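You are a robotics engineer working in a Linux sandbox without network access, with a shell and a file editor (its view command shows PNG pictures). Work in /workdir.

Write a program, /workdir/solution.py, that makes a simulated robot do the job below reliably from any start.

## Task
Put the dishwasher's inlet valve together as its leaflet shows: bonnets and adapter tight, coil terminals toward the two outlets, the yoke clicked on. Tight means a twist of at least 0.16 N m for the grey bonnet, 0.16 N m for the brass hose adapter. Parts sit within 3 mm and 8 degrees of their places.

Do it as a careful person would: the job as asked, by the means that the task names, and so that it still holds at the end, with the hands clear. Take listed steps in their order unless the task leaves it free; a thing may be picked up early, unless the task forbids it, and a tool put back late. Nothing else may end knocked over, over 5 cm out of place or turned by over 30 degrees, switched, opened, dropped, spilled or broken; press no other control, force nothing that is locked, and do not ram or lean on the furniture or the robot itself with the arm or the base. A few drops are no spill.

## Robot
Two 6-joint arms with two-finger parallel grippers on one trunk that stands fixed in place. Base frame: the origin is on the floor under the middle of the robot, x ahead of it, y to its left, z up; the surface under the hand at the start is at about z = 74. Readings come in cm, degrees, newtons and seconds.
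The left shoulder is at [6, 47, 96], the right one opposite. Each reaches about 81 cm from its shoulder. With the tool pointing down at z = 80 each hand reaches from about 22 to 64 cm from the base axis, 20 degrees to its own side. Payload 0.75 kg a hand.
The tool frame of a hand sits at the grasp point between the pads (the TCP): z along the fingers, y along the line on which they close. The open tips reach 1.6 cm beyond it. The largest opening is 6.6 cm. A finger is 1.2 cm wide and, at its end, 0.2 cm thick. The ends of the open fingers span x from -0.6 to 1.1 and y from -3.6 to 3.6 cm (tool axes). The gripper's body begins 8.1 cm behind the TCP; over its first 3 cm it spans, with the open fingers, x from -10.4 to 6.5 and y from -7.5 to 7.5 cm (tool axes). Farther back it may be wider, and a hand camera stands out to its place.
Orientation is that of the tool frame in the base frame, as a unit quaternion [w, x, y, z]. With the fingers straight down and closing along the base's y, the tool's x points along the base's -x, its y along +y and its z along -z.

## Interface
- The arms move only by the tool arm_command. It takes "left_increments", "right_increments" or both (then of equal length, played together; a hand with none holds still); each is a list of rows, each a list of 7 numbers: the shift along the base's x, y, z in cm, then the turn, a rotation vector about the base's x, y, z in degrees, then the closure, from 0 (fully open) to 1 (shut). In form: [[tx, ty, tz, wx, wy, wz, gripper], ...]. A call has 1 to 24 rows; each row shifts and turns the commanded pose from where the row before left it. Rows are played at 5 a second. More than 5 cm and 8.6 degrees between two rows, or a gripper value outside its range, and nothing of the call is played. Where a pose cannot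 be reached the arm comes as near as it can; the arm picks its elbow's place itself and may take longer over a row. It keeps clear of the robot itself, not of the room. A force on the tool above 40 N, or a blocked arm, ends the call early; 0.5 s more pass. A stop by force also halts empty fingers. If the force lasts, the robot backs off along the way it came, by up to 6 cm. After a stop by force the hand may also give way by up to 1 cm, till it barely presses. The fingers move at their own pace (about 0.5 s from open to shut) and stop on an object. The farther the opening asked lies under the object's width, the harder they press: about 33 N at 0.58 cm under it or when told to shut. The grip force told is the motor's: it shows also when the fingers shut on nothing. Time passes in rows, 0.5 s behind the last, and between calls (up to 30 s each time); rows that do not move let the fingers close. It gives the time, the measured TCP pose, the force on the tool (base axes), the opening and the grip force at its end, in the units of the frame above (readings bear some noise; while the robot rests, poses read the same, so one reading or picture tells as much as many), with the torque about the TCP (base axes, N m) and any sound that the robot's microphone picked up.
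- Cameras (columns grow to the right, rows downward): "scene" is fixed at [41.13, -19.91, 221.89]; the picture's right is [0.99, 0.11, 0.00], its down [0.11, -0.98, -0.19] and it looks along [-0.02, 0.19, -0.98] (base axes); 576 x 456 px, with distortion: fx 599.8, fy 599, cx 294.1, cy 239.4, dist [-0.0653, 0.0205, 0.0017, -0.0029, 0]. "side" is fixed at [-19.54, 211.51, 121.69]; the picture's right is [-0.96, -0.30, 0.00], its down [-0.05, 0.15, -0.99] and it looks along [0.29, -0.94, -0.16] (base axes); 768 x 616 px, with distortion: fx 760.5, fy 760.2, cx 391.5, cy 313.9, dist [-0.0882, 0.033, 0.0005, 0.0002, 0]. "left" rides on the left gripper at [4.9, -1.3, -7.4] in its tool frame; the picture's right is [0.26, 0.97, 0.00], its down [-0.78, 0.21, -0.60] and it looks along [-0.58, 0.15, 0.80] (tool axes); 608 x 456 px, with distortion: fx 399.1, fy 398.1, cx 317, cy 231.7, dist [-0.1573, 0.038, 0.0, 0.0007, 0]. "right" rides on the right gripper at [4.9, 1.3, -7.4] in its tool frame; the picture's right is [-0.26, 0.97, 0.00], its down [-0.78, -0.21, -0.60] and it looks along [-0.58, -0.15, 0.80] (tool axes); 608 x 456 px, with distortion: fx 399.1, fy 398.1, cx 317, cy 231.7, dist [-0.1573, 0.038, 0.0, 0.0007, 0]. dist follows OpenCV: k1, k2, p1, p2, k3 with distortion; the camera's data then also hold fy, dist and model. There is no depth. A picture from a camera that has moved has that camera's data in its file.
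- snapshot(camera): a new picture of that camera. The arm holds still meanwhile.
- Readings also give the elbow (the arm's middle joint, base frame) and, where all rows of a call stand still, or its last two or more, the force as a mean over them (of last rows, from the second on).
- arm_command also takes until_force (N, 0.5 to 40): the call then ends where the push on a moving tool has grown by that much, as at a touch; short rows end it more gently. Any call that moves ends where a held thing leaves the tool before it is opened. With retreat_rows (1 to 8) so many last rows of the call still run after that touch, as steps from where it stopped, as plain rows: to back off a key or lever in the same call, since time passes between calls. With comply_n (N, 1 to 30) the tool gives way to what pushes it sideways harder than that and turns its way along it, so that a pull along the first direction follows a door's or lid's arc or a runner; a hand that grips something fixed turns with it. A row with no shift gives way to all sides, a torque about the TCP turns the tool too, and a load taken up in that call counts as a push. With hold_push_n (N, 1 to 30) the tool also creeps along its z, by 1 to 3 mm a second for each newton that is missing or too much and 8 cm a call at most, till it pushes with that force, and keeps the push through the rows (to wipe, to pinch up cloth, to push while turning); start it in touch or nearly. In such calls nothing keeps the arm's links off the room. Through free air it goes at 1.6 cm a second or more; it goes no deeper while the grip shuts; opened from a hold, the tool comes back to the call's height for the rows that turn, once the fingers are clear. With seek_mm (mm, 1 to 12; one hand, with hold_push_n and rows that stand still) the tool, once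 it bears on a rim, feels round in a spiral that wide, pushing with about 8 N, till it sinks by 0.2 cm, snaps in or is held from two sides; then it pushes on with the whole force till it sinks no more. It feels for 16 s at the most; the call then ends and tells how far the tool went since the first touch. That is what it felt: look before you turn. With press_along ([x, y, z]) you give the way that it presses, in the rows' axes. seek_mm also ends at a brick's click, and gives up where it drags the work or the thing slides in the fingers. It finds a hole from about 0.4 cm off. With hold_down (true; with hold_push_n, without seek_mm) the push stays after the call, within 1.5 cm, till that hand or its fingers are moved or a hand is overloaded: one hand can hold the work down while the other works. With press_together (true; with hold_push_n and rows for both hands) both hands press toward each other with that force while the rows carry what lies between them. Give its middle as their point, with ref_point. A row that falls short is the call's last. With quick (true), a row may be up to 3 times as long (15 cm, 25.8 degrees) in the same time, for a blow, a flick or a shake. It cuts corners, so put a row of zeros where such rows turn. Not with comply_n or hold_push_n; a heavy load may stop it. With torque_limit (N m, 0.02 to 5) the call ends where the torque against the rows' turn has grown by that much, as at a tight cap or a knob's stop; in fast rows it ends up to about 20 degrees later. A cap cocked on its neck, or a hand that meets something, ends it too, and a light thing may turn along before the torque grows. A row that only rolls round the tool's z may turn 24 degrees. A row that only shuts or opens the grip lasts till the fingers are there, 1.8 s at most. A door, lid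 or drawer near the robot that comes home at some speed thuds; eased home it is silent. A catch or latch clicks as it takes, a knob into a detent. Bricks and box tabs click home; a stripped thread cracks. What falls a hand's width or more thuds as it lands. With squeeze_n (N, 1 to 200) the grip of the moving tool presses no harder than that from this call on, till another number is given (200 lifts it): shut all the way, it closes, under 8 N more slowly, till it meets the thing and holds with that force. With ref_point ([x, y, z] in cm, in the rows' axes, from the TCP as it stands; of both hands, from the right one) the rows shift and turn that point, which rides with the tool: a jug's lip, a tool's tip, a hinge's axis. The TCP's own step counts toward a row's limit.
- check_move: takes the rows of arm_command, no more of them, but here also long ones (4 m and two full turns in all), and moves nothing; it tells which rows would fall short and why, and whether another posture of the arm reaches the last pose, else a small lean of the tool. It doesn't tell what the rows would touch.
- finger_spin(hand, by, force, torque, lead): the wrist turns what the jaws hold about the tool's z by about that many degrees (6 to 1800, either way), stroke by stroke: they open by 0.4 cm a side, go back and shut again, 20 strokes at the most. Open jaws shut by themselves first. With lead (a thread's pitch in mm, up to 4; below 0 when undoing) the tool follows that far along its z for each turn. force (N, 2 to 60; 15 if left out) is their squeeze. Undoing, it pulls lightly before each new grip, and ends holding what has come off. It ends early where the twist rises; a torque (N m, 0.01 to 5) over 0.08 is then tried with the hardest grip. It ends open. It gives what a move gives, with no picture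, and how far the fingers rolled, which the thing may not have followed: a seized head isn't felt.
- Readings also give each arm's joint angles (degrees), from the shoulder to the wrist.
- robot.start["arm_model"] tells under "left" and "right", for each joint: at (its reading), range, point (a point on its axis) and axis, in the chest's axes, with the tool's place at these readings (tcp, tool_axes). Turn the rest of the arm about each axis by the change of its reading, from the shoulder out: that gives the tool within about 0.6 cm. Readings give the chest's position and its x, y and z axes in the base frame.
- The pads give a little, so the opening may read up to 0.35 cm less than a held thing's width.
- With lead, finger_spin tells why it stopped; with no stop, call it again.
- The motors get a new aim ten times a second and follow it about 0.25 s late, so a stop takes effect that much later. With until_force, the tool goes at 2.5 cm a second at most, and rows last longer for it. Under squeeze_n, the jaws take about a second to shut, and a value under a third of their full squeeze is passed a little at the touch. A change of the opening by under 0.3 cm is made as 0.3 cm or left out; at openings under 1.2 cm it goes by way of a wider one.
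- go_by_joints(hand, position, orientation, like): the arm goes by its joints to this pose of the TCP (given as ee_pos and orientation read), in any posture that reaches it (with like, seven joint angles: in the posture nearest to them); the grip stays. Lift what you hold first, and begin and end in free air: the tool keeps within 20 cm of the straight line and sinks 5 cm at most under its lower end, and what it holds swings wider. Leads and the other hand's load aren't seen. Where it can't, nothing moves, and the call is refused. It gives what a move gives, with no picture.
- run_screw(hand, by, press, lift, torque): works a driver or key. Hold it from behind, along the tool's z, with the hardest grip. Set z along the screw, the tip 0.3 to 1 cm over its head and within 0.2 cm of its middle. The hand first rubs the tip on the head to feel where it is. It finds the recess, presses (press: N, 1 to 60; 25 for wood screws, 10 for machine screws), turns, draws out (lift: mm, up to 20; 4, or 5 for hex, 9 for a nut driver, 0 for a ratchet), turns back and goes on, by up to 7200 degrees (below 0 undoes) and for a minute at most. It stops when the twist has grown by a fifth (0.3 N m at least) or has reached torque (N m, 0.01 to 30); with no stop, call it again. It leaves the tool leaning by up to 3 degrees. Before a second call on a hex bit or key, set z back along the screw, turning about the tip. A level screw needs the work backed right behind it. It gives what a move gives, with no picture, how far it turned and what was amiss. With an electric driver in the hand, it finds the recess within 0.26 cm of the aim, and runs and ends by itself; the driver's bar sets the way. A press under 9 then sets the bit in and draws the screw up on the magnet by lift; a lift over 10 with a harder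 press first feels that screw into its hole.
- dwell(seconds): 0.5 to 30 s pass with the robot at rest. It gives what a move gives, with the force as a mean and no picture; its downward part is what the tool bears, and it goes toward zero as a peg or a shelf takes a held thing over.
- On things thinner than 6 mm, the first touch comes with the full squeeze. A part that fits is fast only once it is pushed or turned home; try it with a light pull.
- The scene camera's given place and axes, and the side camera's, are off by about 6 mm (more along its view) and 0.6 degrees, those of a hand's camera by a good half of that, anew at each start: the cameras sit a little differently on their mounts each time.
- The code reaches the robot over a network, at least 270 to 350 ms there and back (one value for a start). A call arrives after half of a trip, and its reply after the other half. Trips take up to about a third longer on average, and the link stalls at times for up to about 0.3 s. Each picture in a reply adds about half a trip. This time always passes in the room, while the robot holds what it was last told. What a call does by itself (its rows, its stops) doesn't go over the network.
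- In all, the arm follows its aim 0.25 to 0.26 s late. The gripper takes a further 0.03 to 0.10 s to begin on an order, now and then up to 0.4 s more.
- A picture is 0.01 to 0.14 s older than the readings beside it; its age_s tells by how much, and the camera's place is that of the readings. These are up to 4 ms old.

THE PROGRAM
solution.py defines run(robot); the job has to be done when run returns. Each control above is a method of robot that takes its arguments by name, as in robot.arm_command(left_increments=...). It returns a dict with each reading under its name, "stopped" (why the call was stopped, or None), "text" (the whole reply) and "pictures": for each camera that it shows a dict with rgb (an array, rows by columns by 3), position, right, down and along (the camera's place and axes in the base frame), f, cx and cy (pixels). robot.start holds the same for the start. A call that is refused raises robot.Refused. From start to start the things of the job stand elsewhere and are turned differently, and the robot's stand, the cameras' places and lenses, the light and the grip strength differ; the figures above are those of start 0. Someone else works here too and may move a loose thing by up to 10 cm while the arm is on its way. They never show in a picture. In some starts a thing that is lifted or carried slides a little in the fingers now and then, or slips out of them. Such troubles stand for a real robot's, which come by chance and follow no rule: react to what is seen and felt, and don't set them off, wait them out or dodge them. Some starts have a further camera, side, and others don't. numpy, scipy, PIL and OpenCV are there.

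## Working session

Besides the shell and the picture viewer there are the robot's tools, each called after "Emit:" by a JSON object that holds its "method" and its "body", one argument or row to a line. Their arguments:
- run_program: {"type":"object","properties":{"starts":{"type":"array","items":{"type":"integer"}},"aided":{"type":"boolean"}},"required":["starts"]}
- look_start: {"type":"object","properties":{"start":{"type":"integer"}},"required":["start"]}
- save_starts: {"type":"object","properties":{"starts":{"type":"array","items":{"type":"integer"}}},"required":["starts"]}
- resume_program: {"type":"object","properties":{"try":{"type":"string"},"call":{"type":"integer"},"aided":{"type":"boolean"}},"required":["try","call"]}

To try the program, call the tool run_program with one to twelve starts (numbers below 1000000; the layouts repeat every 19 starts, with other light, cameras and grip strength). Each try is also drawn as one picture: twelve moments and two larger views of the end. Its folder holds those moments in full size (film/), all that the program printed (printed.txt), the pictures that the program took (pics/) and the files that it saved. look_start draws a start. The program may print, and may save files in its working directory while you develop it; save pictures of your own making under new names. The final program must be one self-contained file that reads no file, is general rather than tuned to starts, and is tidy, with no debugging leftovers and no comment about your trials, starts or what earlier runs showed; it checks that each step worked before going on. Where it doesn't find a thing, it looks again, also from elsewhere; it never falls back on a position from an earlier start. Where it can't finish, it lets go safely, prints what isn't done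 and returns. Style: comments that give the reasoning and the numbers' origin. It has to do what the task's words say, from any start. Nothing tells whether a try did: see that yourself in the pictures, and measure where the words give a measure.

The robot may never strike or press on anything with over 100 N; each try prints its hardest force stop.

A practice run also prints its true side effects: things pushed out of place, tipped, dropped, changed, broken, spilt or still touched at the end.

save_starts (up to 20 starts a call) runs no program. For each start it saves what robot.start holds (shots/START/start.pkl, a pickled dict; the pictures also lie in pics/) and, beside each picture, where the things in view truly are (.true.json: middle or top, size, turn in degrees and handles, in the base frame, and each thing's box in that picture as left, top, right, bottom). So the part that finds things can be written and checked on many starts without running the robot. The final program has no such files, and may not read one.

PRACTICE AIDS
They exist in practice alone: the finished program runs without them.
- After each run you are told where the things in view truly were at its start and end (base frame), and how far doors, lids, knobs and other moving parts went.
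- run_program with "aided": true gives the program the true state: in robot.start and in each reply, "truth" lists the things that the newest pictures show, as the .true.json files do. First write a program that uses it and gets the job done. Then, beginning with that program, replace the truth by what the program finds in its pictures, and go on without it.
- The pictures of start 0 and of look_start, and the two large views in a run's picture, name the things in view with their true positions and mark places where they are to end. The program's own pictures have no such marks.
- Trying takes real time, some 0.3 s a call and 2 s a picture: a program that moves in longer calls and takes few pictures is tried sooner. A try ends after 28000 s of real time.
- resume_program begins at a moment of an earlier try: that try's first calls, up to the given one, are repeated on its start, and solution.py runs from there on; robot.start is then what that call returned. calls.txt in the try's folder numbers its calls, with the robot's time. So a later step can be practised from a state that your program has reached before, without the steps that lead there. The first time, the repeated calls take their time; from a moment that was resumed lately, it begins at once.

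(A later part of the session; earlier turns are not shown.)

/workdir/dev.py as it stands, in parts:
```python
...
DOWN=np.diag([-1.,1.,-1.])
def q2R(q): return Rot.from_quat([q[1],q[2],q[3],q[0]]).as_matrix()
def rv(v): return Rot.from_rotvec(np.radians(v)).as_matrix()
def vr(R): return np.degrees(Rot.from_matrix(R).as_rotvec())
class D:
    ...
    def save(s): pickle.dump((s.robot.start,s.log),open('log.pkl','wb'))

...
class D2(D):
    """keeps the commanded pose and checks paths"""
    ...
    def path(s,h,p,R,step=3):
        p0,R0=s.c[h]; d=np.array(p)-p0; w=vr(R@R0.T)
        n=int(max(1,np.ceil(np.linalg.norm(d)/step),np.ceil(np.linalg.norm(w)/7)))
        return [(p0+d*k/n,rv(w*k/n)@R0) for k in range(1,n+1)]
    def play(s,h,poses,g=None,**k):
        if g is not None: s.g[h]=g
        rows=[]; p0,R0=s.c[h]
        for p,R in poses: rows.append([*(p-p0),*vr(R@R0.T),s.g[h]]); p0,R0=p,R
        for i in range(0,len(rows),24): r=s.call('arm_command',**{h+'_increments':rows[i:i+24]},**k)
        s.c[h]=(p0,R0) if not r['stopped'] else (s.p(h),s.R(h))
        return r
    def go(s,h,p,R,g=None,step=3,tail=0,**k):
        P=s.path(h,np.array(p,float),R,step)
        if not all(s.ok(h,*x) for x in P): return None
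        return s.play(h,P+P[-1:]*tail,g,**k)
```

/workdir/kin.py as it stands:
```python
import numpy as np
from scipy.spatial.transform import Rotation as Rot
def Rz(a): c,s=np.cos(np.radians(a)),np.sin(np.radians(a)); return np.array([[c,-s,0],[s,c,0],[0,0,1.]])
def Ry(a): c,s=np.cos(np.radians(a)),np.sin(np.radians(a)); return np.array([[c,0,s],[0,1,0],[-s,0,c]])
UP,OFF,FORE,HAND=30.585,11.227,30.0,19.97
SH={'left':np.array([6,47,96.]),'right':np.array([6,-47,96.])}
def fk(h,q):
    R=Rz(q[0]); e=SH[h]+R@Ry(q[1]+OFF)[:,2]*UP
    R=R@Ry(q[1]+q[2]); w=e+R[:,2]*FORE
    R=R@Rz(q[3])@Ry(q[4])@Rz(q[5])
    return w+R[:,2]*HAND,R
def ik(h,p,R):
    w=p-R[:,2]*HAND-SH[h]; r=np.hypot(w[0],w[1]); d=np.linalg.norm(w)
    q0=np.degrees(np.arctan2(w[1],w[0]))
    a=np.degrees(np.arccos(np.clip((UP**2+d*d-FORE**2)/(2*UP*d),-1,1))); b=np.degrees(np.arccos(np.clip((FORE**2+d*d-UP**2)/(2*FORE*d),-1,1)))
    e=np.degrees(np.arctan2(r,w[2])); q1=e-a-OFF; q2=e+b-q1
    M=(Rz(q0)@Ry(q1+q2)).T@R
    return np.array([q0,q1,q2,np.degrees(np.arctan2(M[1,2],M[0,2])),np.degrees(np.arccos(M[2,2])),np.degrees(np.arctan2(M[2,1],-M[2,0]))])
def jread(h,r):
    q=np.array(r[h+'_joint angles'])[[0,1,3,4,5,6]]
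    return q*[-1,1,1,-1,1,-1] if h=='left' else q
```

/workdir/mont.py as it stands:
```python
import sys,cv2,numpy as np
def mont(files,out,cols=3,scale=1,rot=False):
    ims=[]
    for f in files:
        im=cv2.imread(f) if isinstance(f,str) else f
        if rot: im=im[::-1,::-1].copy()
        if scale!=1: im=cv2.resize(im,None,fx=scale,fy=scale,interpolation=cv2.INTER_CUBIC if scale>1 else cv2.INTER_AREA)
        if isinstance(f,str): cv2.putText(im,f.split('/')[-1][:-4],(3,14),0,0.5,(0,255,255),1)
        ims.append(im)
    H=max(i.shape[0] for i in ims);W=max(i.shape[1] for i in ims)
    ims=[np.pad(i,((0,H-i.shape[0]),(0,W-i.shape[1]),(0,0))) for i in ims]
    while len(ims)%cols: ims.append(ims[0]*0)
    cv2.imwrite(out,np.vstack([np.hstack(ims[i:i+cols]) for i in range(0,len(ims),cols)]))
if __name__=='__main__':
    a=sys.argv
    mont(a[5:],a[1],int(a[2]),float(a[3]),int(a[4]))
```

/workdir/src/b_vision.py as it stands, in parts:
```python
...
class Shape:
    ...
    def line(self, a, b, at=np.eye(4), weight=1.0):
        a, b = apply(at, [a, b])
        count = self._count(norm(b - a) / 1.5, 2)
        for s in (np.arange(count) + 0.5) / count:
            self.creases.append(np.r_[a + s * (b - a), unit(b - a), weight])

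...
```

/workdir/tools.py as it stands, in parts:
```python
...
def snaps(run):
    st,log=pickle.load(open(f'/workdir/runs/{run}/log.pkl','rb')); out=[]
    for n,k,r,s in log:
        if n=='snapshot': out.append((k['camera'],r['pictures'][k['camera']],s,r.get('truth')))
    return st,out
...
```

View /workdir/start0/pics/000_scene.png

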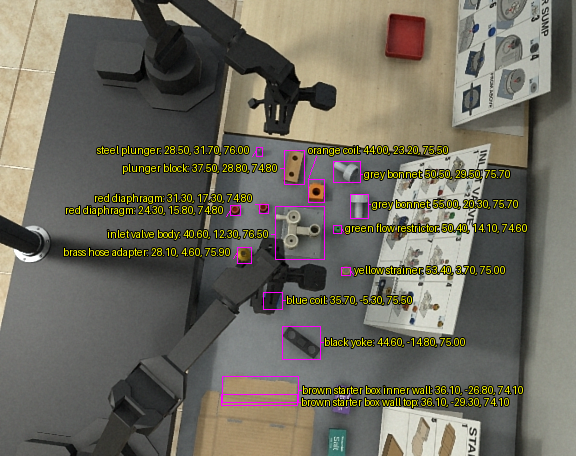

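```bash
cd /workdir && ls runs/004_start0 runs/004_start0/pics | head -80; python3 -c "
import json
for t in json.load(open('shots/0/pics/000_scene.true.json'))['things']: print(t)
"; python3 - <<'E'
import pickle
st,log=pickle.load(open('/workdir/runs/004_start0/log.pkl','rb'))
print(st.keys())
for t in st['truth']: print(t)
E
```

```text
runs/004_start0:
calls.txt
film
film.png
log.pkl
pics
printed.txt
solution.py

runs/004_start0/pics:
000_left.json
000_left.png
000_right.json
000_right.png
000_scene.json
000_scene.png
000_side.json
000_side.png
006_left.json
006_left.png
008_left.json
008_left.png
011_left.json
011_left.png
013_left.json
013_left.png
018_left.json
018_left.png
023_left.json
023_left.png
025_left.json
025_left.png
027_left.json
027_left.png
032_left.json
032_left.png
037_left.json
037_left.png
041_left.json
041_left.png
046_left.json
046_left.png
052_left.json
052_left.png
056_left.json
056_left.png
059_left.json
059_left.png
061_left.json
061_left.png
066_left.json
066_left.png
068_left.json
068_left.png
071_left.json
071_left.png
073_left.json
073_left.png
078_left.json
078_left.png
083_left.json
083_left.png
088_left.json
088_left.png
090_left.json
090_left.png
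095_left.json
095_left.png
100_left.json
100_left.png
105_left.json
105_left.png
107_left.json
107_left.png
112_left.json
112_left.png
116_left.json
116_left.png
119_left.json
119_left.png
{'name': 'inlet valve body', 'centre': [40.6, 12.3, 76.5], 'size': [12.4, 12.1, 5.0], 'yaw': -89.0, 'tilt': 0, 'foot_top_z': [74.0, 79.0], 'box': [275, 206, 324, 259]}
{'name': 'red diaphragm', 'centre': [31.3, 17.3, 74.8], 'size': [2.4, 2.4, 1.6], 'yaw': 175.0, 'tilt': 0, 'foot_top_z': [74.0, 75.6], 'box': [259, 204, 268, 213]}
{'name': 'steel plunger', 'centre': [28.5, 31.7, 76.0], 'size': [1.2, 1.2, 4.0], 'yaw': 86.0, 'tilt': 0, 'foot_top_z': [74.0, 78.0], 'box': [256, 147, 262, 156]}
{'name': 'blue coil', 'centre': [35.7, -5.3, 75.5], 'size': [3.6, 5.1, 3.0], 'yaw': -98.0, 'tilt': 0, 'foot_top_z': [74.0, 77.0], 'box': [263, 292, 282, 309]}
{'name': 'red diaphragm', 'centre': [24.3, 15.8, 74.8], 'size': [2.4, 2.4, 1.6], 'yaw': 96.0, 'tilt': 0, 'foot_top_z': [74.0, 75.6], 'box': [230, 205, 240, 215]}
{'name': 'steel plunger', 'centre': [29.3, -5.3, 76.0], 'size': [1.2, 1.2, 4.0], 'yaw': 122.0, 'tilt': 0, 'foot_top_z': [74.0, 78.0]}
{'name': 'orange coil', 'centre': [44.0, 23.2, 75.5], 'size': [3.6, 5.1, 3.0], 'yaw': -178.0, 'tilt': 0, 'foot_top_z': [74.0, 77.0], 'box': [308, 179, 324, 202]}
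{'name': 'green flow restrictor', 'centre': [50.4, 14.1, 74.6], 'size': [1.9, 1.9, 1.3], 'yaw': -44.0, 'tilt': 0, 'foot_top_z': [74.0, 75.3], 'box': [333, 225, 341, 233]}
{'name': 'yellow strainer', 'centre': [53.4, 3.7, 75.0], 'size': [1.9, 1.9, 2.0], 'yaw': 19.0, 'tilt': 0, 'foot_top_z': [74.0, 76.0], 'box': [341, 267, 350, 275]}
{'name': 'grey bonnet', 'centre': [55.0, 20.3, 75.7], 'size': [4.2, 4.2, 6.0], 'yaw': -84.0, 'tilt': 107, 'foot_top_z': [72.8, 78.6], 'box': [350, 194, 368, 218]}
{'name': 'grey bonnet', 'centre': [50.5, 29.5, 75.7], 'size': [4.2, 4.2, 6.0], 'yaw': 150.0, 'tilt': 107, 'foot_top_z': [72.8, 78.6], 'box': [333, 161, 360, 182]}
{'name': 'black yoke', 'centre': [44.6, -14.8, 75.0], 'size': [9.4, 3.0, 2.0], 'yaw': -29.0, 'tilt': 0, 'foot_top_z': [74.0, 76.0], 'box': [282, 326, 320, 359]}
{'name': 'brass hose adapter', 'centre': [28.1, 4.6, 75.9], 'size': [3.4, 3.4, 3.8], 'yaw': 35.0, 'tilt': 0, 'foot_top_z': [74.0, 77.8], 'box': [237, 247, 251, 263]}
{'name': 'plunger block', 'centre': [37.5, 28.8, 74.8], 'size': [8.0, 3.6, 1.6], 'yaw': -95.0, 'tilt': 0, 'foot_top_z': [74.0, 75.6], 'box': [284, 150, 304, 184]}
{'name': 'brown starter box inner wall', 'centre': [36.1, -26.8, 74.1], 'handles': [[36.1, -25.4, 74.1]], 'moves': 'turns', 'axis': [1.0, 0.0, 0.0], 'pivot': [36.1, -29.0, 74.1], 'now': 0.0, 'shut_open': [90.0, 0.0], 'box': [222, 376, 298, 402]}
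{'name': 'brown starter box wall top', 'centre': [36.1, -29.3, 74.1], 'moves': 'turns', 'axis': [1.0, 0.0, 0.0], 'pivot': [36.1, -29.7, 74.1], 'now': -0.0, 'shut_open': [90.0, 0.0], 'box': [221, 394, 297, 405]}
dict_keys(['stopped', 'text', 't', 'left_ee_pos', 'left_orientation', 'left_force', 'left_wrist_torque', 'left_gripper_width', 'left_grip_force', 'left_joint angles', 'left_elbow', 'right_ee_pos', 'right_orientation', 'right_force', 'right_wrist_torque', 'right_gripper_width', 'right_grip_force', 'right_joint angles', 'right_elbow', 'chest position', 'chest axes', 'truth', 'pictures', 'arm_model'])
{'name': 'inlet valve body', 'centre': [40.6, 12.3, 76.5], 'size': [12.4, 12.1, 5.0], 'yaw': -89.0, 'tilt': 0, 'foot_top_z': [74.0, 79.0]}
{'name': 'red diaphragm', 'centre': [31.3, 17.3, 74.8], 'size': [2.4, 2.4, 1.6], 'yaw': 175.0, 'tilt': 0, 'foot_top_z': [74.0, 75.6]}
{'name': 'steel plunger', 'centre': [28.5, 31.7, 76.0], 'size': [1.2, 1.2, 4.0], 'yaw': 86.0, 'tilt': 0, 'foot_top_z': [74.0, 78.0]}
{'name': 'blue coil', 'centre': [35.7, -5.3, 75.5], 'size': [3.6, 5.1, 3.0], 'yaw': -98.0, 'tilt': 0, 'foot_top_z': [74.0, 77.0]}
{'name': 'red diaphragm', 'centre': [24.3, 15.8, 74.8], 'size': [2.4, 2.4, 1.6], 'yaw': 96.0, 'tilt': 0, 'foot_top_z': [74.0, 75.6]}
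{'name': 'steel plunger', 'centre': [29.3, -5.3, 76.0], 'size': [1.2, 1.2, 4.0], 'yaw': 122.0, 'tilt': 0, 'foot_top_z': [74.0, 78.0]}
{'name': 'orange coil', 'centre': [44.0, 23.2, 75.5], 'size': [3.6, 5.1, 3.0], 'yaw': -178.0, 'tilt': 0, 'foot_top_z': [74.0, 77.0]}
{'name': 'green flow restrictor', 'centre': [50.4, 14.1, 74.6], 'size': [1.9, 1.9, 1.3], 'yaw': -44.0, 'tilt': 0, 'foot_top_z': [74.0, 75.3]}
{'name': 'yellow strainer', 'centre': [53.4, 3.7, 75.0], 'size': [1.9, 1.9, 2.0], 'yaw': 19.0, 'tilt': 0, 'foot_top_z': [74.0, 76.0]}
{'name': 'grey bonnet', 'centre': [55.0, 20.3, 75.7], 'size': [4.2, 4.2, 6.0], 'yaw': -84.0, 'tilt': 107, 'foot_top_z': [72.8, 78.6]}
{'name': 'grey bonnet', 'centre': [50.5, 29.5, 75.7], 'size': [4.2, 4.2, 6.0], 'yaw': 150.0, 'tilt': 107, 'foot_top_z': [72.8, 78.6]}
{'name': 'black yoke', 'centre': [44.6, -14.8, 75.0], 'size': [9.4, 3.0, 2.0], 'yaw': -29.0, 'tilt': 0, 'foot_top_z': [74.0, 76.0]}
{'name': 'brass hose adapter', 'centre': [28.1, 4.6, 75.9], 'size': [3.4, 3.4, 3.8], 'yaw': 35.0, 'tilt': 0, 'foot_top_z': [74.0, 77.8]}
{'name': 'plunger block', 'centre': [37.5, 28.8, 74.8], 'size': [8.0, 3.6, 1.6], 'yaw': -95.0, 'tilt': 0, 'foot_top_z': [74.0, 75.6]}
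{'name': 'brown starter box inner wall', 'centre': [36.1, -26.8, 74.1], 'handles': [[36.1, -25.4, 74.1]], 'moves': 'turns', 'axis': [1.0, 0.0, 0.0], 'pivot': [36.1, -29.0, 74.1], 'now': 0.0, 'shut_open': [90.0, 0.0]}
{'name': 'brown starter box wall top', 'centre': [36.1, -29.3, 74.1], 'moves': 'turns', 'axis': [1.0, 0.0, 0.0], 'pivot': [36.1, -29.7, 74.1], 'now': -0.0, 'shut_open': [90.0, 0.0]}
```

```bash
cd /workdir && python3 - <<'E'
from tools import *
st,S=snaps('004_start0')
print(len(S))
ims=[]
for i,(h,d,s,t) in enumerate(S):
    im=d['rgb'][:,:,::-1].copy(); cv2.putText(im,str(i),(5,30),0,1,(0,255,255),2); ims.append(im)
mont(ims,'v/a.png',8,0.4)
E
```

```text
55
```

View /workdir/v/a.png

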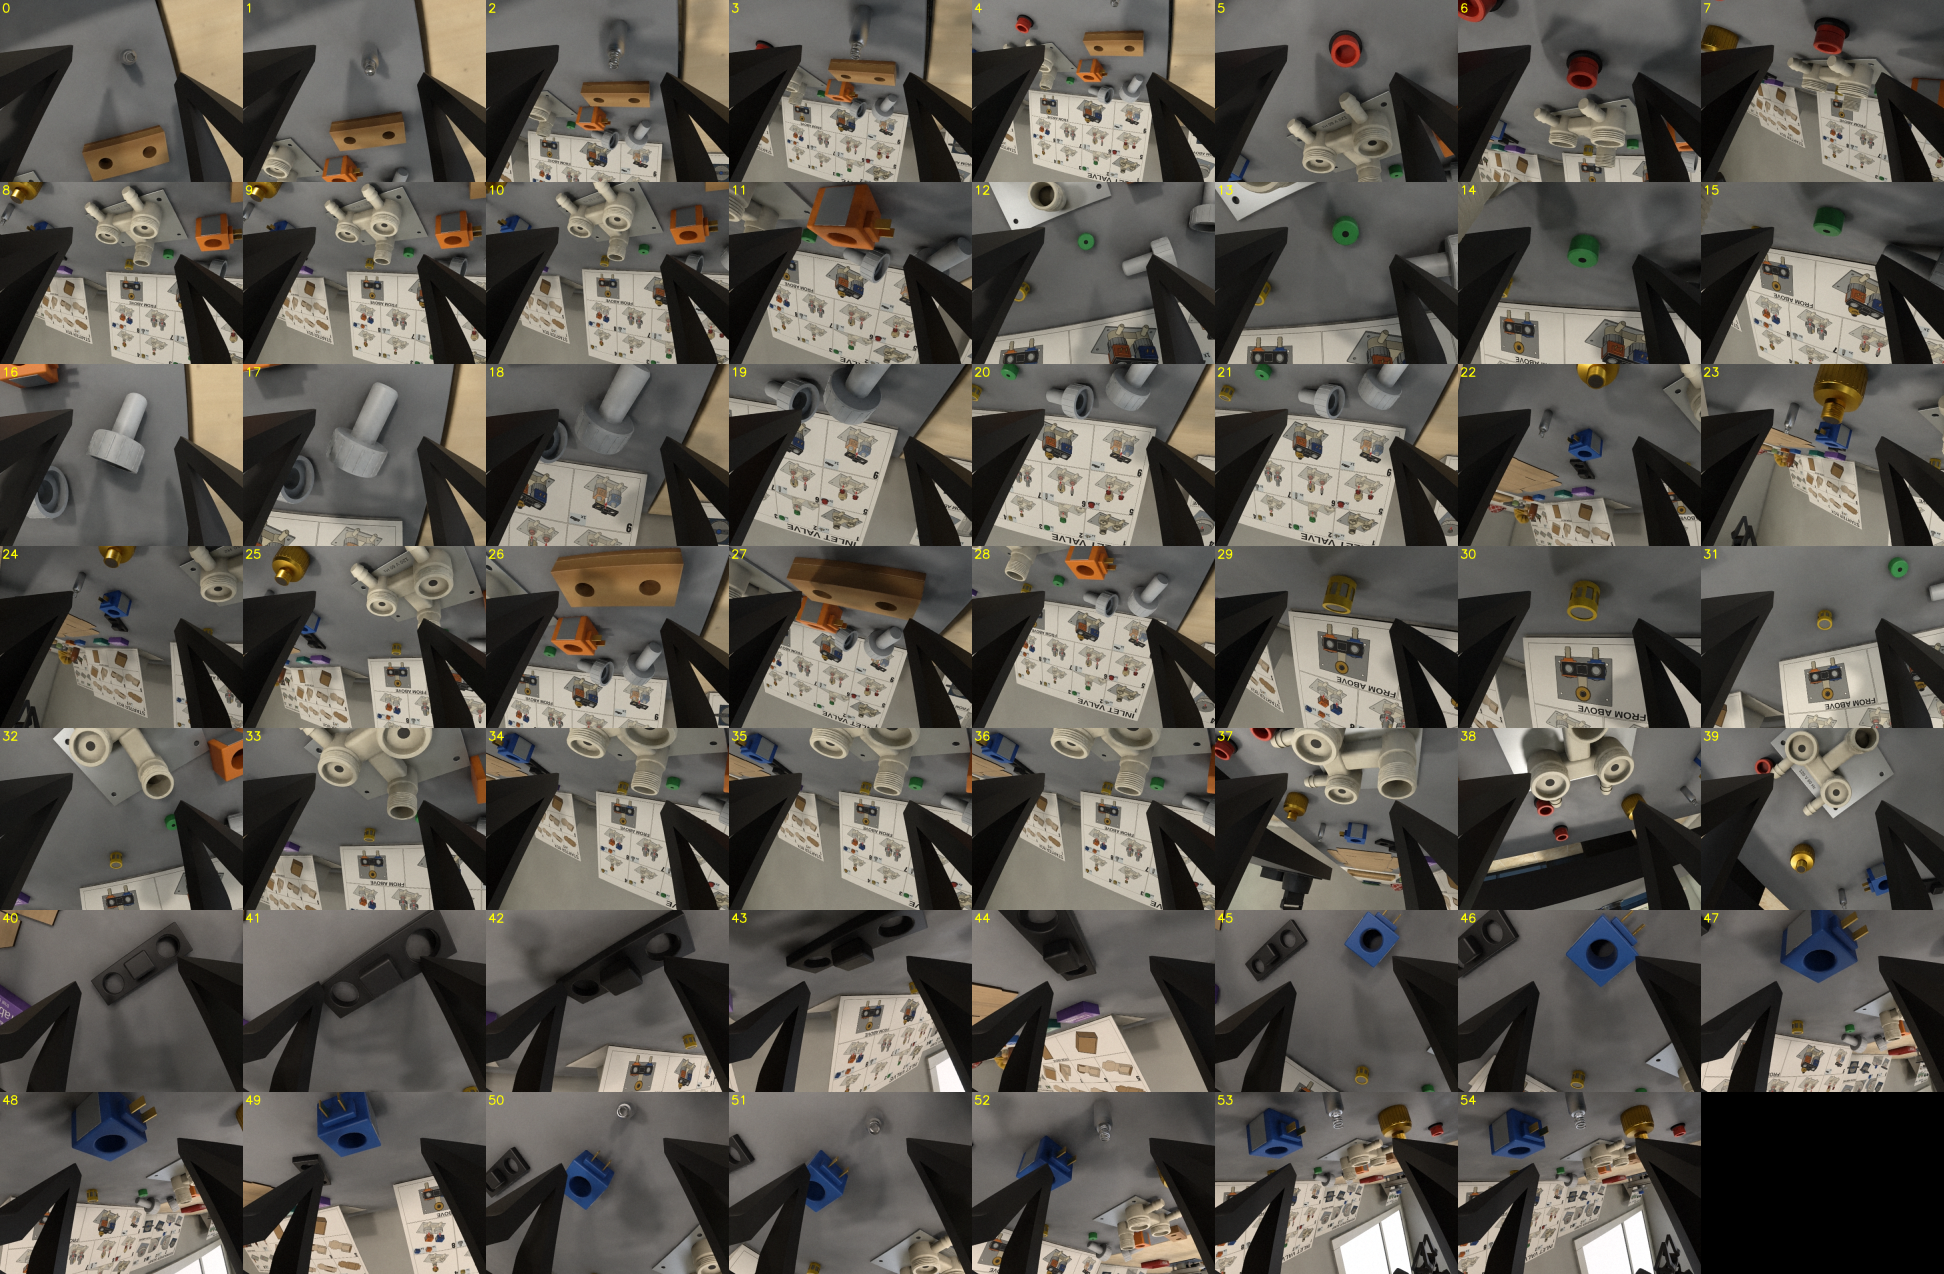

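```bash
cd /workdir && cat > layouts.py <<'E'
import json,glob,numpy as np,cv2
def layout(i):
    T={}
    for f in glob.glob(f'/workdir/shots/{i}/pics/*.true.json'):
        for t in json.load(open(f))['things']: T[(t['name'],tuple(t['centre']))]=t
    return list(T.values())
if __name__=='__main__':
    from mont import mont
    ims=[]; k=5
    for i in range(19):
        im=np.full((95*k,75*k,3),235,np.uint8); P=lambda x,y:(int((x-5)*k),int((50-y)*k))
        for s in (47,-47): cv2.circle(im,P(6,s),58*k,(180,180,180),1)
        for g in range(10,80,10): cv2.line(im,P(g,50),P(g,-45),(215,215,215))
        for g in range(-40,50,10): cv2.line(im,P(5,g),P(80,g),(215,215,215) if g else (150,150,150))
        for t in layout(i):
            n=t['name']; c=next((v for w,v in dict(red=(0,0,220),blue=(220,60,0),orange=(0,130,255),green=(0,160,0),yellow=(0,210,230),grey=(130,130,130),black=(0,0,0),brass=(0,130,170),steel=(255,0,255),block=(60,100,150),body=(170,200,200)).items() if w in n.split()),(200,150,200))
            sz=t.get('size',[2,2,2]); x,y=t['centre'][:2]
            if 'bonnet' in n: sz=[6,4.2]
            b=cv2.boxPoints((P(x,y),(sz[0]*k,sz[1]*k),-t.get('yaw',0))); cv2.fillPoly(im,[b.astype(int)],c)
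            if c==(200,150,200): cv2.putText(im,n[:22],P(x-8,y),0,.35,(0,0,0))
            if 'body' in n: a=np.radians(t['yaw']); cv2.line(im,P(x,y),P(x+6*np.sin(a),y-6*np.cos(a)),(0,0,0),2)
        cv2.putText(im,str(i),(5,20),0,.7,(0,0,0),2); ims.append(im)
    mont(ims,'v/a.png',5)
E
python3 layouts.py
```

```text
(no output)
```

View /workdir/v/a.png

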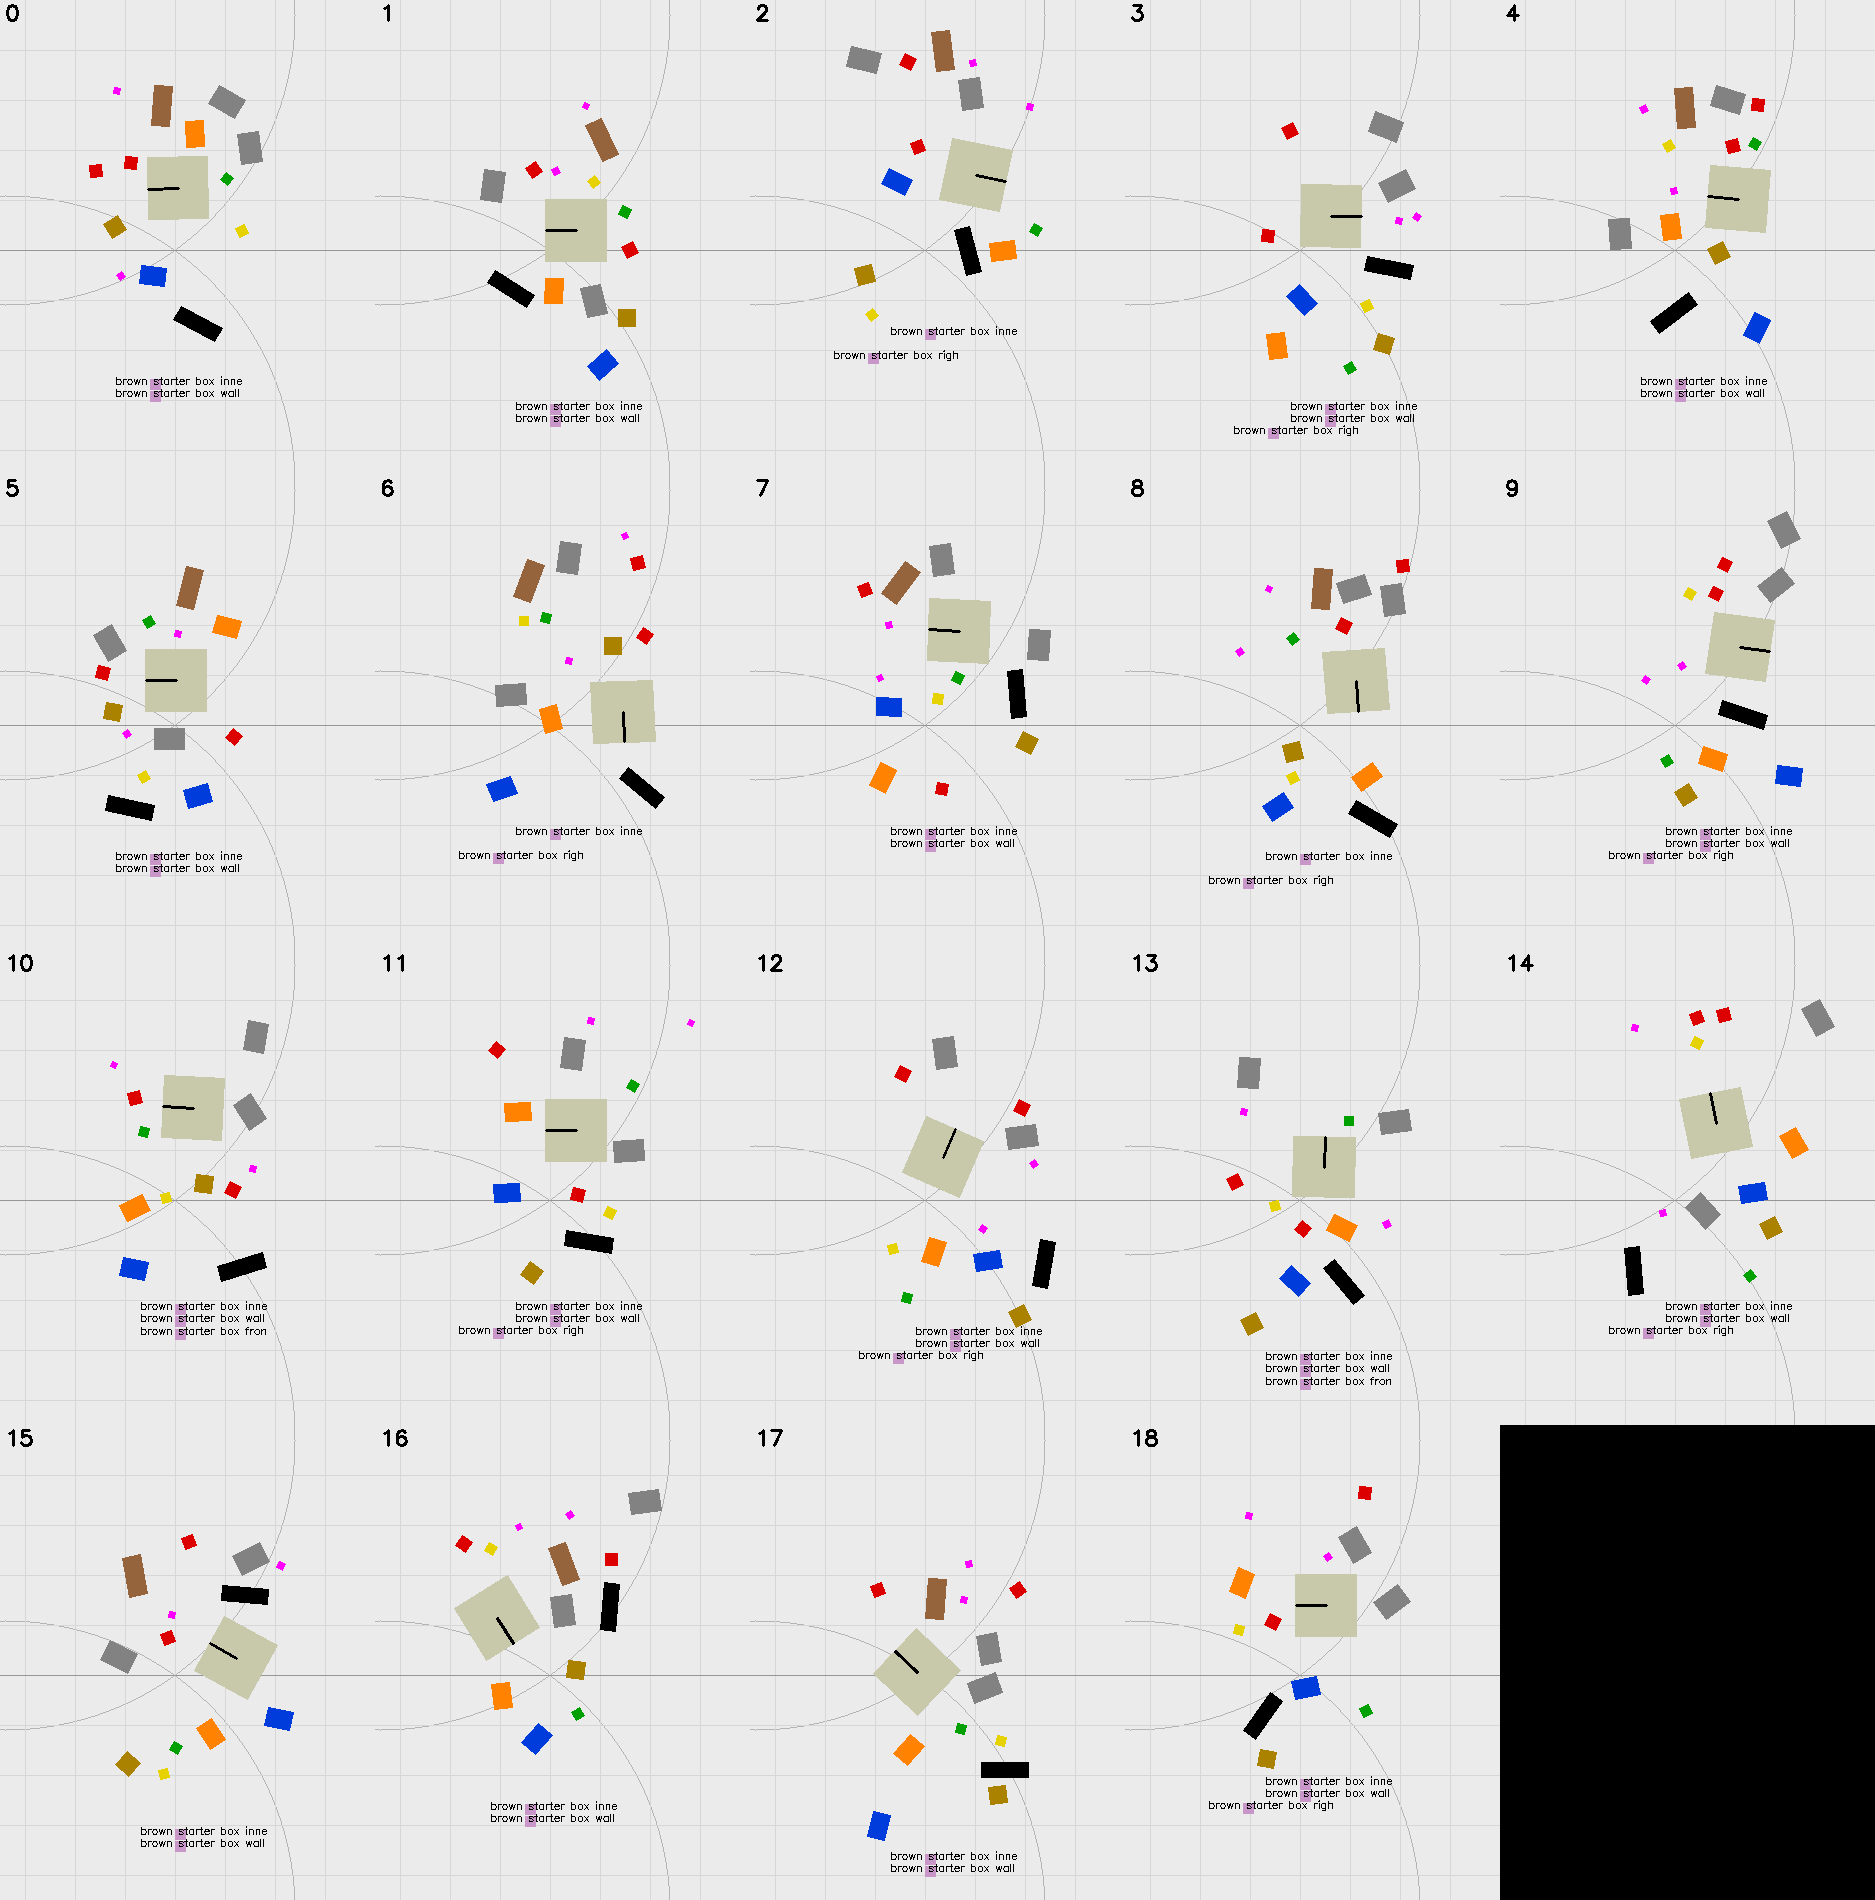

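```bash
cd /workdir && python3 - <<'E'
import pickle,numpy as np
from dev import *
from kin import *
from scipy.optimize import least_squares
st,log=pickle.load(open('runs/006_start0/log.pkl','rb'))
print(st['left_ee_pos'],st['left_orientation'],st['left_elbow'],st['left_joint angles'])
print({k:v for k,v in st['pictures']['left'].items() if k!='rgb'})
for i in range(19):
    s=pickle.load(open(f'shots/{i}/start.pkl','rb')); 
    if i<3: print(s['arm_model']['left'] if i==0 else '',s['chest position'])
def est(h,r):
    p=np.array(r[h+'_ee_pos']);R=q2R(r[h+'_orientation']);e=np.array(r[h+'_elbow']);qj=jread(h,r)
    def f(q):
        p2,R2=fk(h,q); e2=SH[h]+Rz(q[0])@Ry(q[1]+OFF)[:,2]*UP
        return np.r_[(p2-p)/.005,(e2-e)/.005,vr(R2@R.T)/.035,(q-qj)/.03]
    o=least_squares(f,qj); return o.x,o.fun
F=[]
p,R=np.array(st['left_ee_pos']),q2R(st['left_orientation'])
n=0
for name,k,r,s in log:
    if 'left_increments' not in k: continue
    for row in k['left_increments']: p=p+row[:3]; R=rv(row[3:6])@R
    q,f=est('left',r); F.append(f); qc=ik('left',p,R); n+=1
    if 12<n<50: print(n,len(k['left_increments']),q,qc-q)
print(np.mean(F,0),np.std(F,0))
E
```

```text
[33.63, 32.57, 97.91] [-0.009, 0.001, 1.0, 0.004] [8.5, 45.72, 126.51] [27.6, -5.9, 0.0, 112.6, 0.0, 74.5, 27.4]
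{'position': array([ 28.89,  31.27, 105.35]), 'right': array([-0.25,  0.97,  0.01]), 'down': array([0.79, 0.2 , 0.59]), 'along': array([ 0.56,  0.16, -0.81]), 'f': 399.1, 'cx': 317.0, 'cy': 231.7, 'fy': 398.1, 'dist': array([-0.16,  0.04,  0.  ,  0.  ,  0.  ]), 'model': 'radial', 'age_s': 0.013}
{'at': [27.56, -5.94, 0.0, 112.57, 0.01, 74.49, 27.43], 'range': [[-175.0, 175.0], [-104.0, 70.0], [0.0, 0.0], [2.0, 178.0], [-175.0, 175.0], [-105.0, 126.0], [-175.0, 175.0]], 'point': [[6.0, 47.0, -4.8], [6.0, 47.0, 0.0], [6.0, 47.0, 0.0], [8.5, 45.7, 30.46], [25.49, 36.83, 24.73], [33.98, 32.4, 21.87], [33.8, 32.49, 11.39]], 'axis': [[0.0, 0.0, -1.0], [0.4627, 0.8865, 0.0], [0.0, 0.0, 0.0], [0.4627, 0.8865, 0.0], [-0.8494, 0.4433, 0.2863], [0.4627, 0.8865, -0.0001], [0.0175, -0.009, 0.9998]], 'slides': [False, False, False, False, False, False, False], 'tcp': [33.64, 32.57, 1.9], 'tool_axes': [[-0.9999, 0.0013, 0.0167], [0.0015, 1.0, 0.009], [-0.0167, 0.009, -0.9998]]} [0.0, 0.0, 96.01]
 [0.0, 0.01, 96.01]
 [-0.01, 0.01, 96.01]
13 4 [-49.21  51.09  51.49  -8.38  78.5   45.02] [-0.49 -0.58  0.84  1.1  -0.93 -0.4 ]
14 7 [-49.45  51.13  52.03  -8.34  78.19  44.98] [-0.25 -0.62  0.3   1.05 -0.61 -0.36]
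15 7 [-49.78  50.53  52.39  -7.24  77.16  44.63] [-0.19 -0.56  0.09  1.08 -0.08 -0.38]
16 7 [-49.74  50.29  52.09  -7.31  77.86  44.56] [-0.19 -0.28  0.2   1.17 -0.25 -0.26]
17 7 [-49.54  50.49  52.51  -7.27  77.52  44.9 ] [-0.34 -0.28  0.05  1.15 -0.2  -0.47]
18 3 [-49.55  50.86  52.63  -7.25  77.01  44.98] [-0.32 -0.33  0.3   1.1  -0.37 -0.46]
19 3 [-49.52  51.16  53.18  -7.28  76.29  44.97] [-0.36 -0.29  0.08  1.12 -0.32 -0.38]
20 3 [-49.48  51.57  53.27  -7.38  75.56  45.09] [-0.4  -0.35  0.3   1.2  -0.25 -0.43]
21 11 [-46.69  25.04  98.87 -12.45  32.91 -18.73] [-0.49 -1.23 -0.37  0.62  0.5  -0.74]
22 3 [-46.71  26.5  100.61 -14.18  28.33 -17.15] [-0.47  0.51 -0.7   0.68  0.59 -0.36]
23 4 [-46.73  26.52 100.76 -14.26  28.17 -17.12] [-0.46  0.49 -0.85  0.75  0.75 -0.39]
24 11 [-47.01  27.41 100.92 -14.39  28.28 -16.83] [-0.17 -0.4  -1.02  0.88  0.64 -0.68]
25 11 [-47.05  27.24 100.14 -13.07  28.72 -17.57] [-0.34 -0.61 -1.28  0.56  0.86 -0.7 ]
26 11 [-47.25  27.13  99.71 -13.96  29.29 -17.33] [-0.25 -0.68 -1.19  1.01  0.64 -0.9 ]
27 11 [-47.23  26.78  99.76 -13.23  29.02 -17.79] [-0.16 -0.47 -1.02  0.58  0.55 -0.41]
28 3 [-47.23  26.8   99.74 -13.56  28.21 -17.52] [-0.16  0.05 -0.79  0.6   0.63 -0.34]
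29 3 [-47.21  27.1   99.82 -13.99  27.5  -17.03] [-0.18  0.31 -0.68  0.72  0.61 -0.47]
30 3 [-47.22  27.74  99.89 -14.36  26.79 -16.58] [-0.17  0.23 -0.56  0.76  0.6  -0.55]
31 5 [-55.27  30.37  84.13   7.98  66.17 -38.8 ] [-0.4   0.59 -1.8   0.12  1.14 -0.41]
32 3 [-55.22  33.    84.84   8.35  62.4  -39.67] [-0.45  0.5  -0.67  0.04  0.59 -0.24]
33 4 [-55.23  33.01  84.92   8.34  62.32 -39.67] [-0.44  0.49 -0.75  0.05  0.67 -0.23]
34 7 [-55.86  33.1   84.86   8.54  62.21 -40.11] [ 0.19  0.4  -0.69 -0.15  0.78  0.21]
35 7 [-55.67  33.31  84.55   8.39  62.63 -40.19] [ 0.23  0.66 -1.2  -0.26  1.29  0.6 ]
36 7 [-55.5   33.42  84.12   8.03  62.99 -39.47] [ 0.06  0.68 -1.07  0.1   1.21  0.15]
37 7 [-55.62  33.66  83.75   8.25  63.33 -40.  ] [ 0.08  0.41 -0.5   0.09  0.7   0.35]
38 3 [-55.57  34.09  84.08   8.26  62.78 -40.01] [ 0.03  0.44 -0.59  0.13  0.56  0.25]
39 3 [-55.58  34.59  84.37   8.45  62.08 -40.  ] [ 0.05  0.4  -0.65 -0.01  0.56  0.12]
40 3 [-55.56  34.96  84.68   8.48  61.23 -39.98] [ 0.02  0.51 -0.74  0.01  0.73 -0.01]
41 5 [-56.06  40.06  67.08  -1.83  73.39 -68.82] [-0.15  0.23 -1.75 -0.73  1.04  0.02]
42 3 [-56.06  42.06  68.22  -1.87  69.6  -68.93] [-0.15  0.32 -0.74 -0.75  0.59  0.33]
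43 4 [-56.08  42.21  68.13  -1.87  69.63 -68.93] [-0.13  0.17 -0.65 -0.74  0.56  0.34]
44 11 [-56.22  42.92  68.6   -1.8   69.62 -69.11] [ 0.   -0.54 -1.11 -0.82  0.57  0.51]
45 11 [-56.3   42.72  67.41  -2.59  70.28 -68.55] [ 0.11 -0.84 -1.1  -0.91  0.54  0.53]
46 11 [-56.28  42.45  67.51  -2.62  70.09 -68.54] [ 0.13 -0.9  -1.15 -0.84  0.68  0.48]
47 11 [-56.25  42.33  67.48  -2.58  70.28 -68.6 ] [ 0.16 -0.77 -1.25 -0.87  0.68  0.53]
48 3 [-56.26  42.33  67.49  -2.58  69.59 -68.59] [ 0.17 -0.42 -0.91 -0.89  0.67  0.57]
49 3 [-56.26  42.32  67.73  -2.6   68.81 -68.58] [ 0.17 -0.04 -0.82 -0.89  0.75  0.6 ]
[ 0.26  0.37  0.31 -1.51  0.39 -1.25 -0.03  0.84 -0.67  0.51  0.05  0.07 -0.46 -0.6  -0.44] [1.42 1.44 1.65 4.21 4.72 4.45 1.52 1.24 1.13 1.01 1.34 1.66 1.58 1.58 0.91]
```

```bash
cd /workdir && cat > solution.py <<'E'
import sys; sys.path.insert(0,'/workdir')
from dev import *
def run(robot):
    d=D2(robot); h='left'
    try:
        d.go('right',[35,-36,100],DOWN)
        c=np.array([38,8,86.]); R=rv([0,0,-30])@DOWN
        d.go(h,c+[0,0,3],R); d.go(h,c,R,step=1,tail=3)
        qc=ik(h,c,R)
        for j in range(5):
            for s in [1]*14+[-1]*22+[1]*8:
                qc[j]+=s*(.08,.12,.12,.1,.1)[j]; d.play(h,[fk(h,qc)]*2)
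    finally: d.save()
E
```

```text
(no output)
```

Emit:
{"method": "run_program", "body": {
  "starts": [0],
  "aided": true
}}

```text
start 0: the program ran to its end; ended at 281 s after 223 calls; force stops 0; side effects: none; picture: runs/007_start0/film.png
truly, at the start (base frame, cm): inlet valve body middle [40.6, 12.3, 76.5], turned -89.0 degrees; red diaphragm middle [31.3, 17.3, 74.8], turned 175.0 degrees; steel plunger middle [28.5, 31.7, 76.0], turned 86.0 degrees; blue coil middle [35.7, -5.3, 75.5], turned -98.0 degrees; red diaphragm middle [24.3, 15.8, 74.8], turned 96.0 degrees; steel plunger middle [29.3, -5.3, 76.0], turned 122.0 degrees; orange coil middle [44.0, 23.2, 75.5], turned -178.0 degrees; green flow restrictor middle [50.4, 14.1, 74.6], turned -44.0 degrees; yellow strainer middle [53.4, 3.7, 75.0], turned 19.0 degrees; grey bonnet middle [55.0, 20.3, 75.7], turned -84.0 degrees; grey bonnet middle [50.5, 29.5, 75.7], turned 150.0 degrees; black yoke middle [44.6, -14.8, 75.0], turned -29.0 degrees; brass hose adapter middle [28.1, 4.6, 75.9], turned 35.0 degrees; plunger block middle [37.5, 28.8, 74.8], turned -95.0 degrees; brown starter box inner wall middle [36.1, -26.8, 74.1], turned to 0.0 degrees (shut 90.0, open 0.0); brown starter box wall top middle [36.1, -29.3, 74.1], turned to -0.0 degrees (shut 90.0, open 0.0)
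truly, at the end (base frame, cm): inlet valve body middle [40.6, 12.3, 76.5], turned -89.0 degrees; red diaphragm middle [31.3, 17.3, 74.8], turned 175.0 degrees; steel plunger middle [28.5, 31.7, 76.0], turned 86.0 degrees; blue coil middle [35.7, -5.3, 75.5], turned -98.0 degrees; red diaphragm middle [24.3, 15.8, 74.8], turned 96.0 degrees; steel plunger middle [29.3, -5.3, 76.0], turned 122.0 degrees; orange coil middle [44.0, 23.2, 75.5], turned -178.0 degrees; green flow restrictor middle [50.4, 14.1, 74.6], turned -44.0 degrees; yellow strainer middle [53.4, 3.7, 75.0], turned 19.0 degrees; grey bonnet middle [55.0, 20.3, 75.7], turned -84.0 degrees; grey bonnet middle [50.5, 29.5, 75.7], turned 150.0 degrees; black yoke middle [44.6, -14.8, 75.0], turned -29.0 degrees; brass hose adapter middle [28.1, 4.6, 75.9], turned 35.0 degrees; plunger block middle [37.5, 28.8, 74.8], turned -95.0 degrees; brown starter box front wall middle [36.1, -31.9, 74.1], turned to -0.0 degrees (shut 90.0, open 0.0); brown starter box middle [36.1, -41.3, 74.1], turned -180.0 degrees
truly, parts that move: brown starter box inner wall turns from 90 (shut) to 0 (open) degrees: 0 at the start, 0 to 0 on the way, 0 at the end; brown starter box wall top turns from 90 (shut) to 0 (open) degrees: -0 at the start, -0 to -0 on the way, -0 at the end; brown starter box front wall turns from 90 (shut) to 0 (open) degrees: -0 at the start, -0 to -0 on the way, -0 at the end
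```

```bash
cd /workdir && cat > jest.py <<'E'
import pickle,numpy as np
from dev import *
from kin import *
from scipy.optimize import least_squares
def est(h,r):
    p=np.array(r[h+'_ee_pos']);R=q2R(r[h+'_orientation']);e=np.array(r[h+'_elbow']);qj=jread(h,r)
    def f(q):
        p2,R2=fk(h,q); e2=SH[h]+Rz(q[0])@Ry(q[1]+OFF)[:,2]*UP
        return np.r_[(p2-p)/.01,(e2-e)/.02,vr(R2@R.T)/.04,(q-qj)/.04]
    o=least_squares(f,qj); return o.x,o.fun
def plot(series,out,W=600,H=300,cols=3):
    import cv2
    from mont import mont
    ims=[]
    for name,L in series:
        im=np.full((H,W,3),255,np.uint8); A=np.concatenate([np.ravel(l) for l in L]); lo,hi=A.min(),A.max()+1e-9
        for l,c in zip(L,[(0,0,0),(0,0,255),(0,160,0),(255,0,0),(0,160,200),(200,0,200),(120,120,120)]):
            P=np.c_[np.linspace(5,W-5,len(l)),H-10-(np.array(l)-lo)/(hi-lo)*(H-30)].astype(np.int32); cv2.polylines(im,[P],False,c,1,cv2.LINE_AA)
        cv2.putText(im,f'{name} {lo:.2f}..{hi:.2f}',(5,14),0,.5,(0,0,0)); cv2.rectangle(im,(0,0),(W-1,H-1),(0,0,0)); ims.append(im)
    mont(ims,out,cols)
E
python3 - <<'E'
from jest import *
st,log=pickle.load(open('runs/007_start0/log.pkl','rb'))
p,R=np.array(st['left_ee_pos']),q2R(st['left_orientation']); Q=[];C=[]
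for name,k,r,s in log:
    if 'left_increments' not in k: continue
    for row in k['left_increments']: p=p+row[:3]; R=rv(row[3:6])@R
    Q.append(est('left',r)[0]); C.append(ik('left',p,R))
Q=np.array(Q)[1:];C=np.array(C)[1:]
plot([(f'q{j}',[C[:,j],Q[:,j]]) for j in range(6)],'v/a.png',cols=2,W=800)
print(log[50][2]['text'])
E
```

```text
t: 67.6
left_ee_pos: [37.81, 8.19, 85.37]
left_orientation: [-0.004, 0.261, 0.965, 0.004]
left_force: [-3.0, 3.6, 1.7]
left_wrist_torque: [0.07, 0.12, 0.05]
left_gripper_width: 6.6
left_grip_force: 0.0
left_joint angles: [50.7, 36.4, 0.0, 75.7, -0.1, 68.5, 20.5]
left_elbow: [20.29, 29.5, 116.6]
right_ee_pos: [34.95, -35.96, 100.69]
right_orientation: [-0.003, 0.002, 1.0, 0.007]
right_force: [0.9, 0.9, 1.1]
right_wrist_torque: [0.01, -0.05, -0.02]
right_gripper_width: 6.6
right_grip_force: 0.0
right_joint angles: [20.4, -8.2, 0.0, 109.5, 0.9, 78.8, 20.3]
right_elbow: [7.5, -46.41, 126.49]
left joints allow a turn about the tool's z of: [190.0, -150.0]
chest position: [0.0, 0.0, 96.01]
chest axes: [[1.0, 0.0, 0.0], [0.0, 1.0, 0.0], [0.0, 0.0, 1.0]]
```

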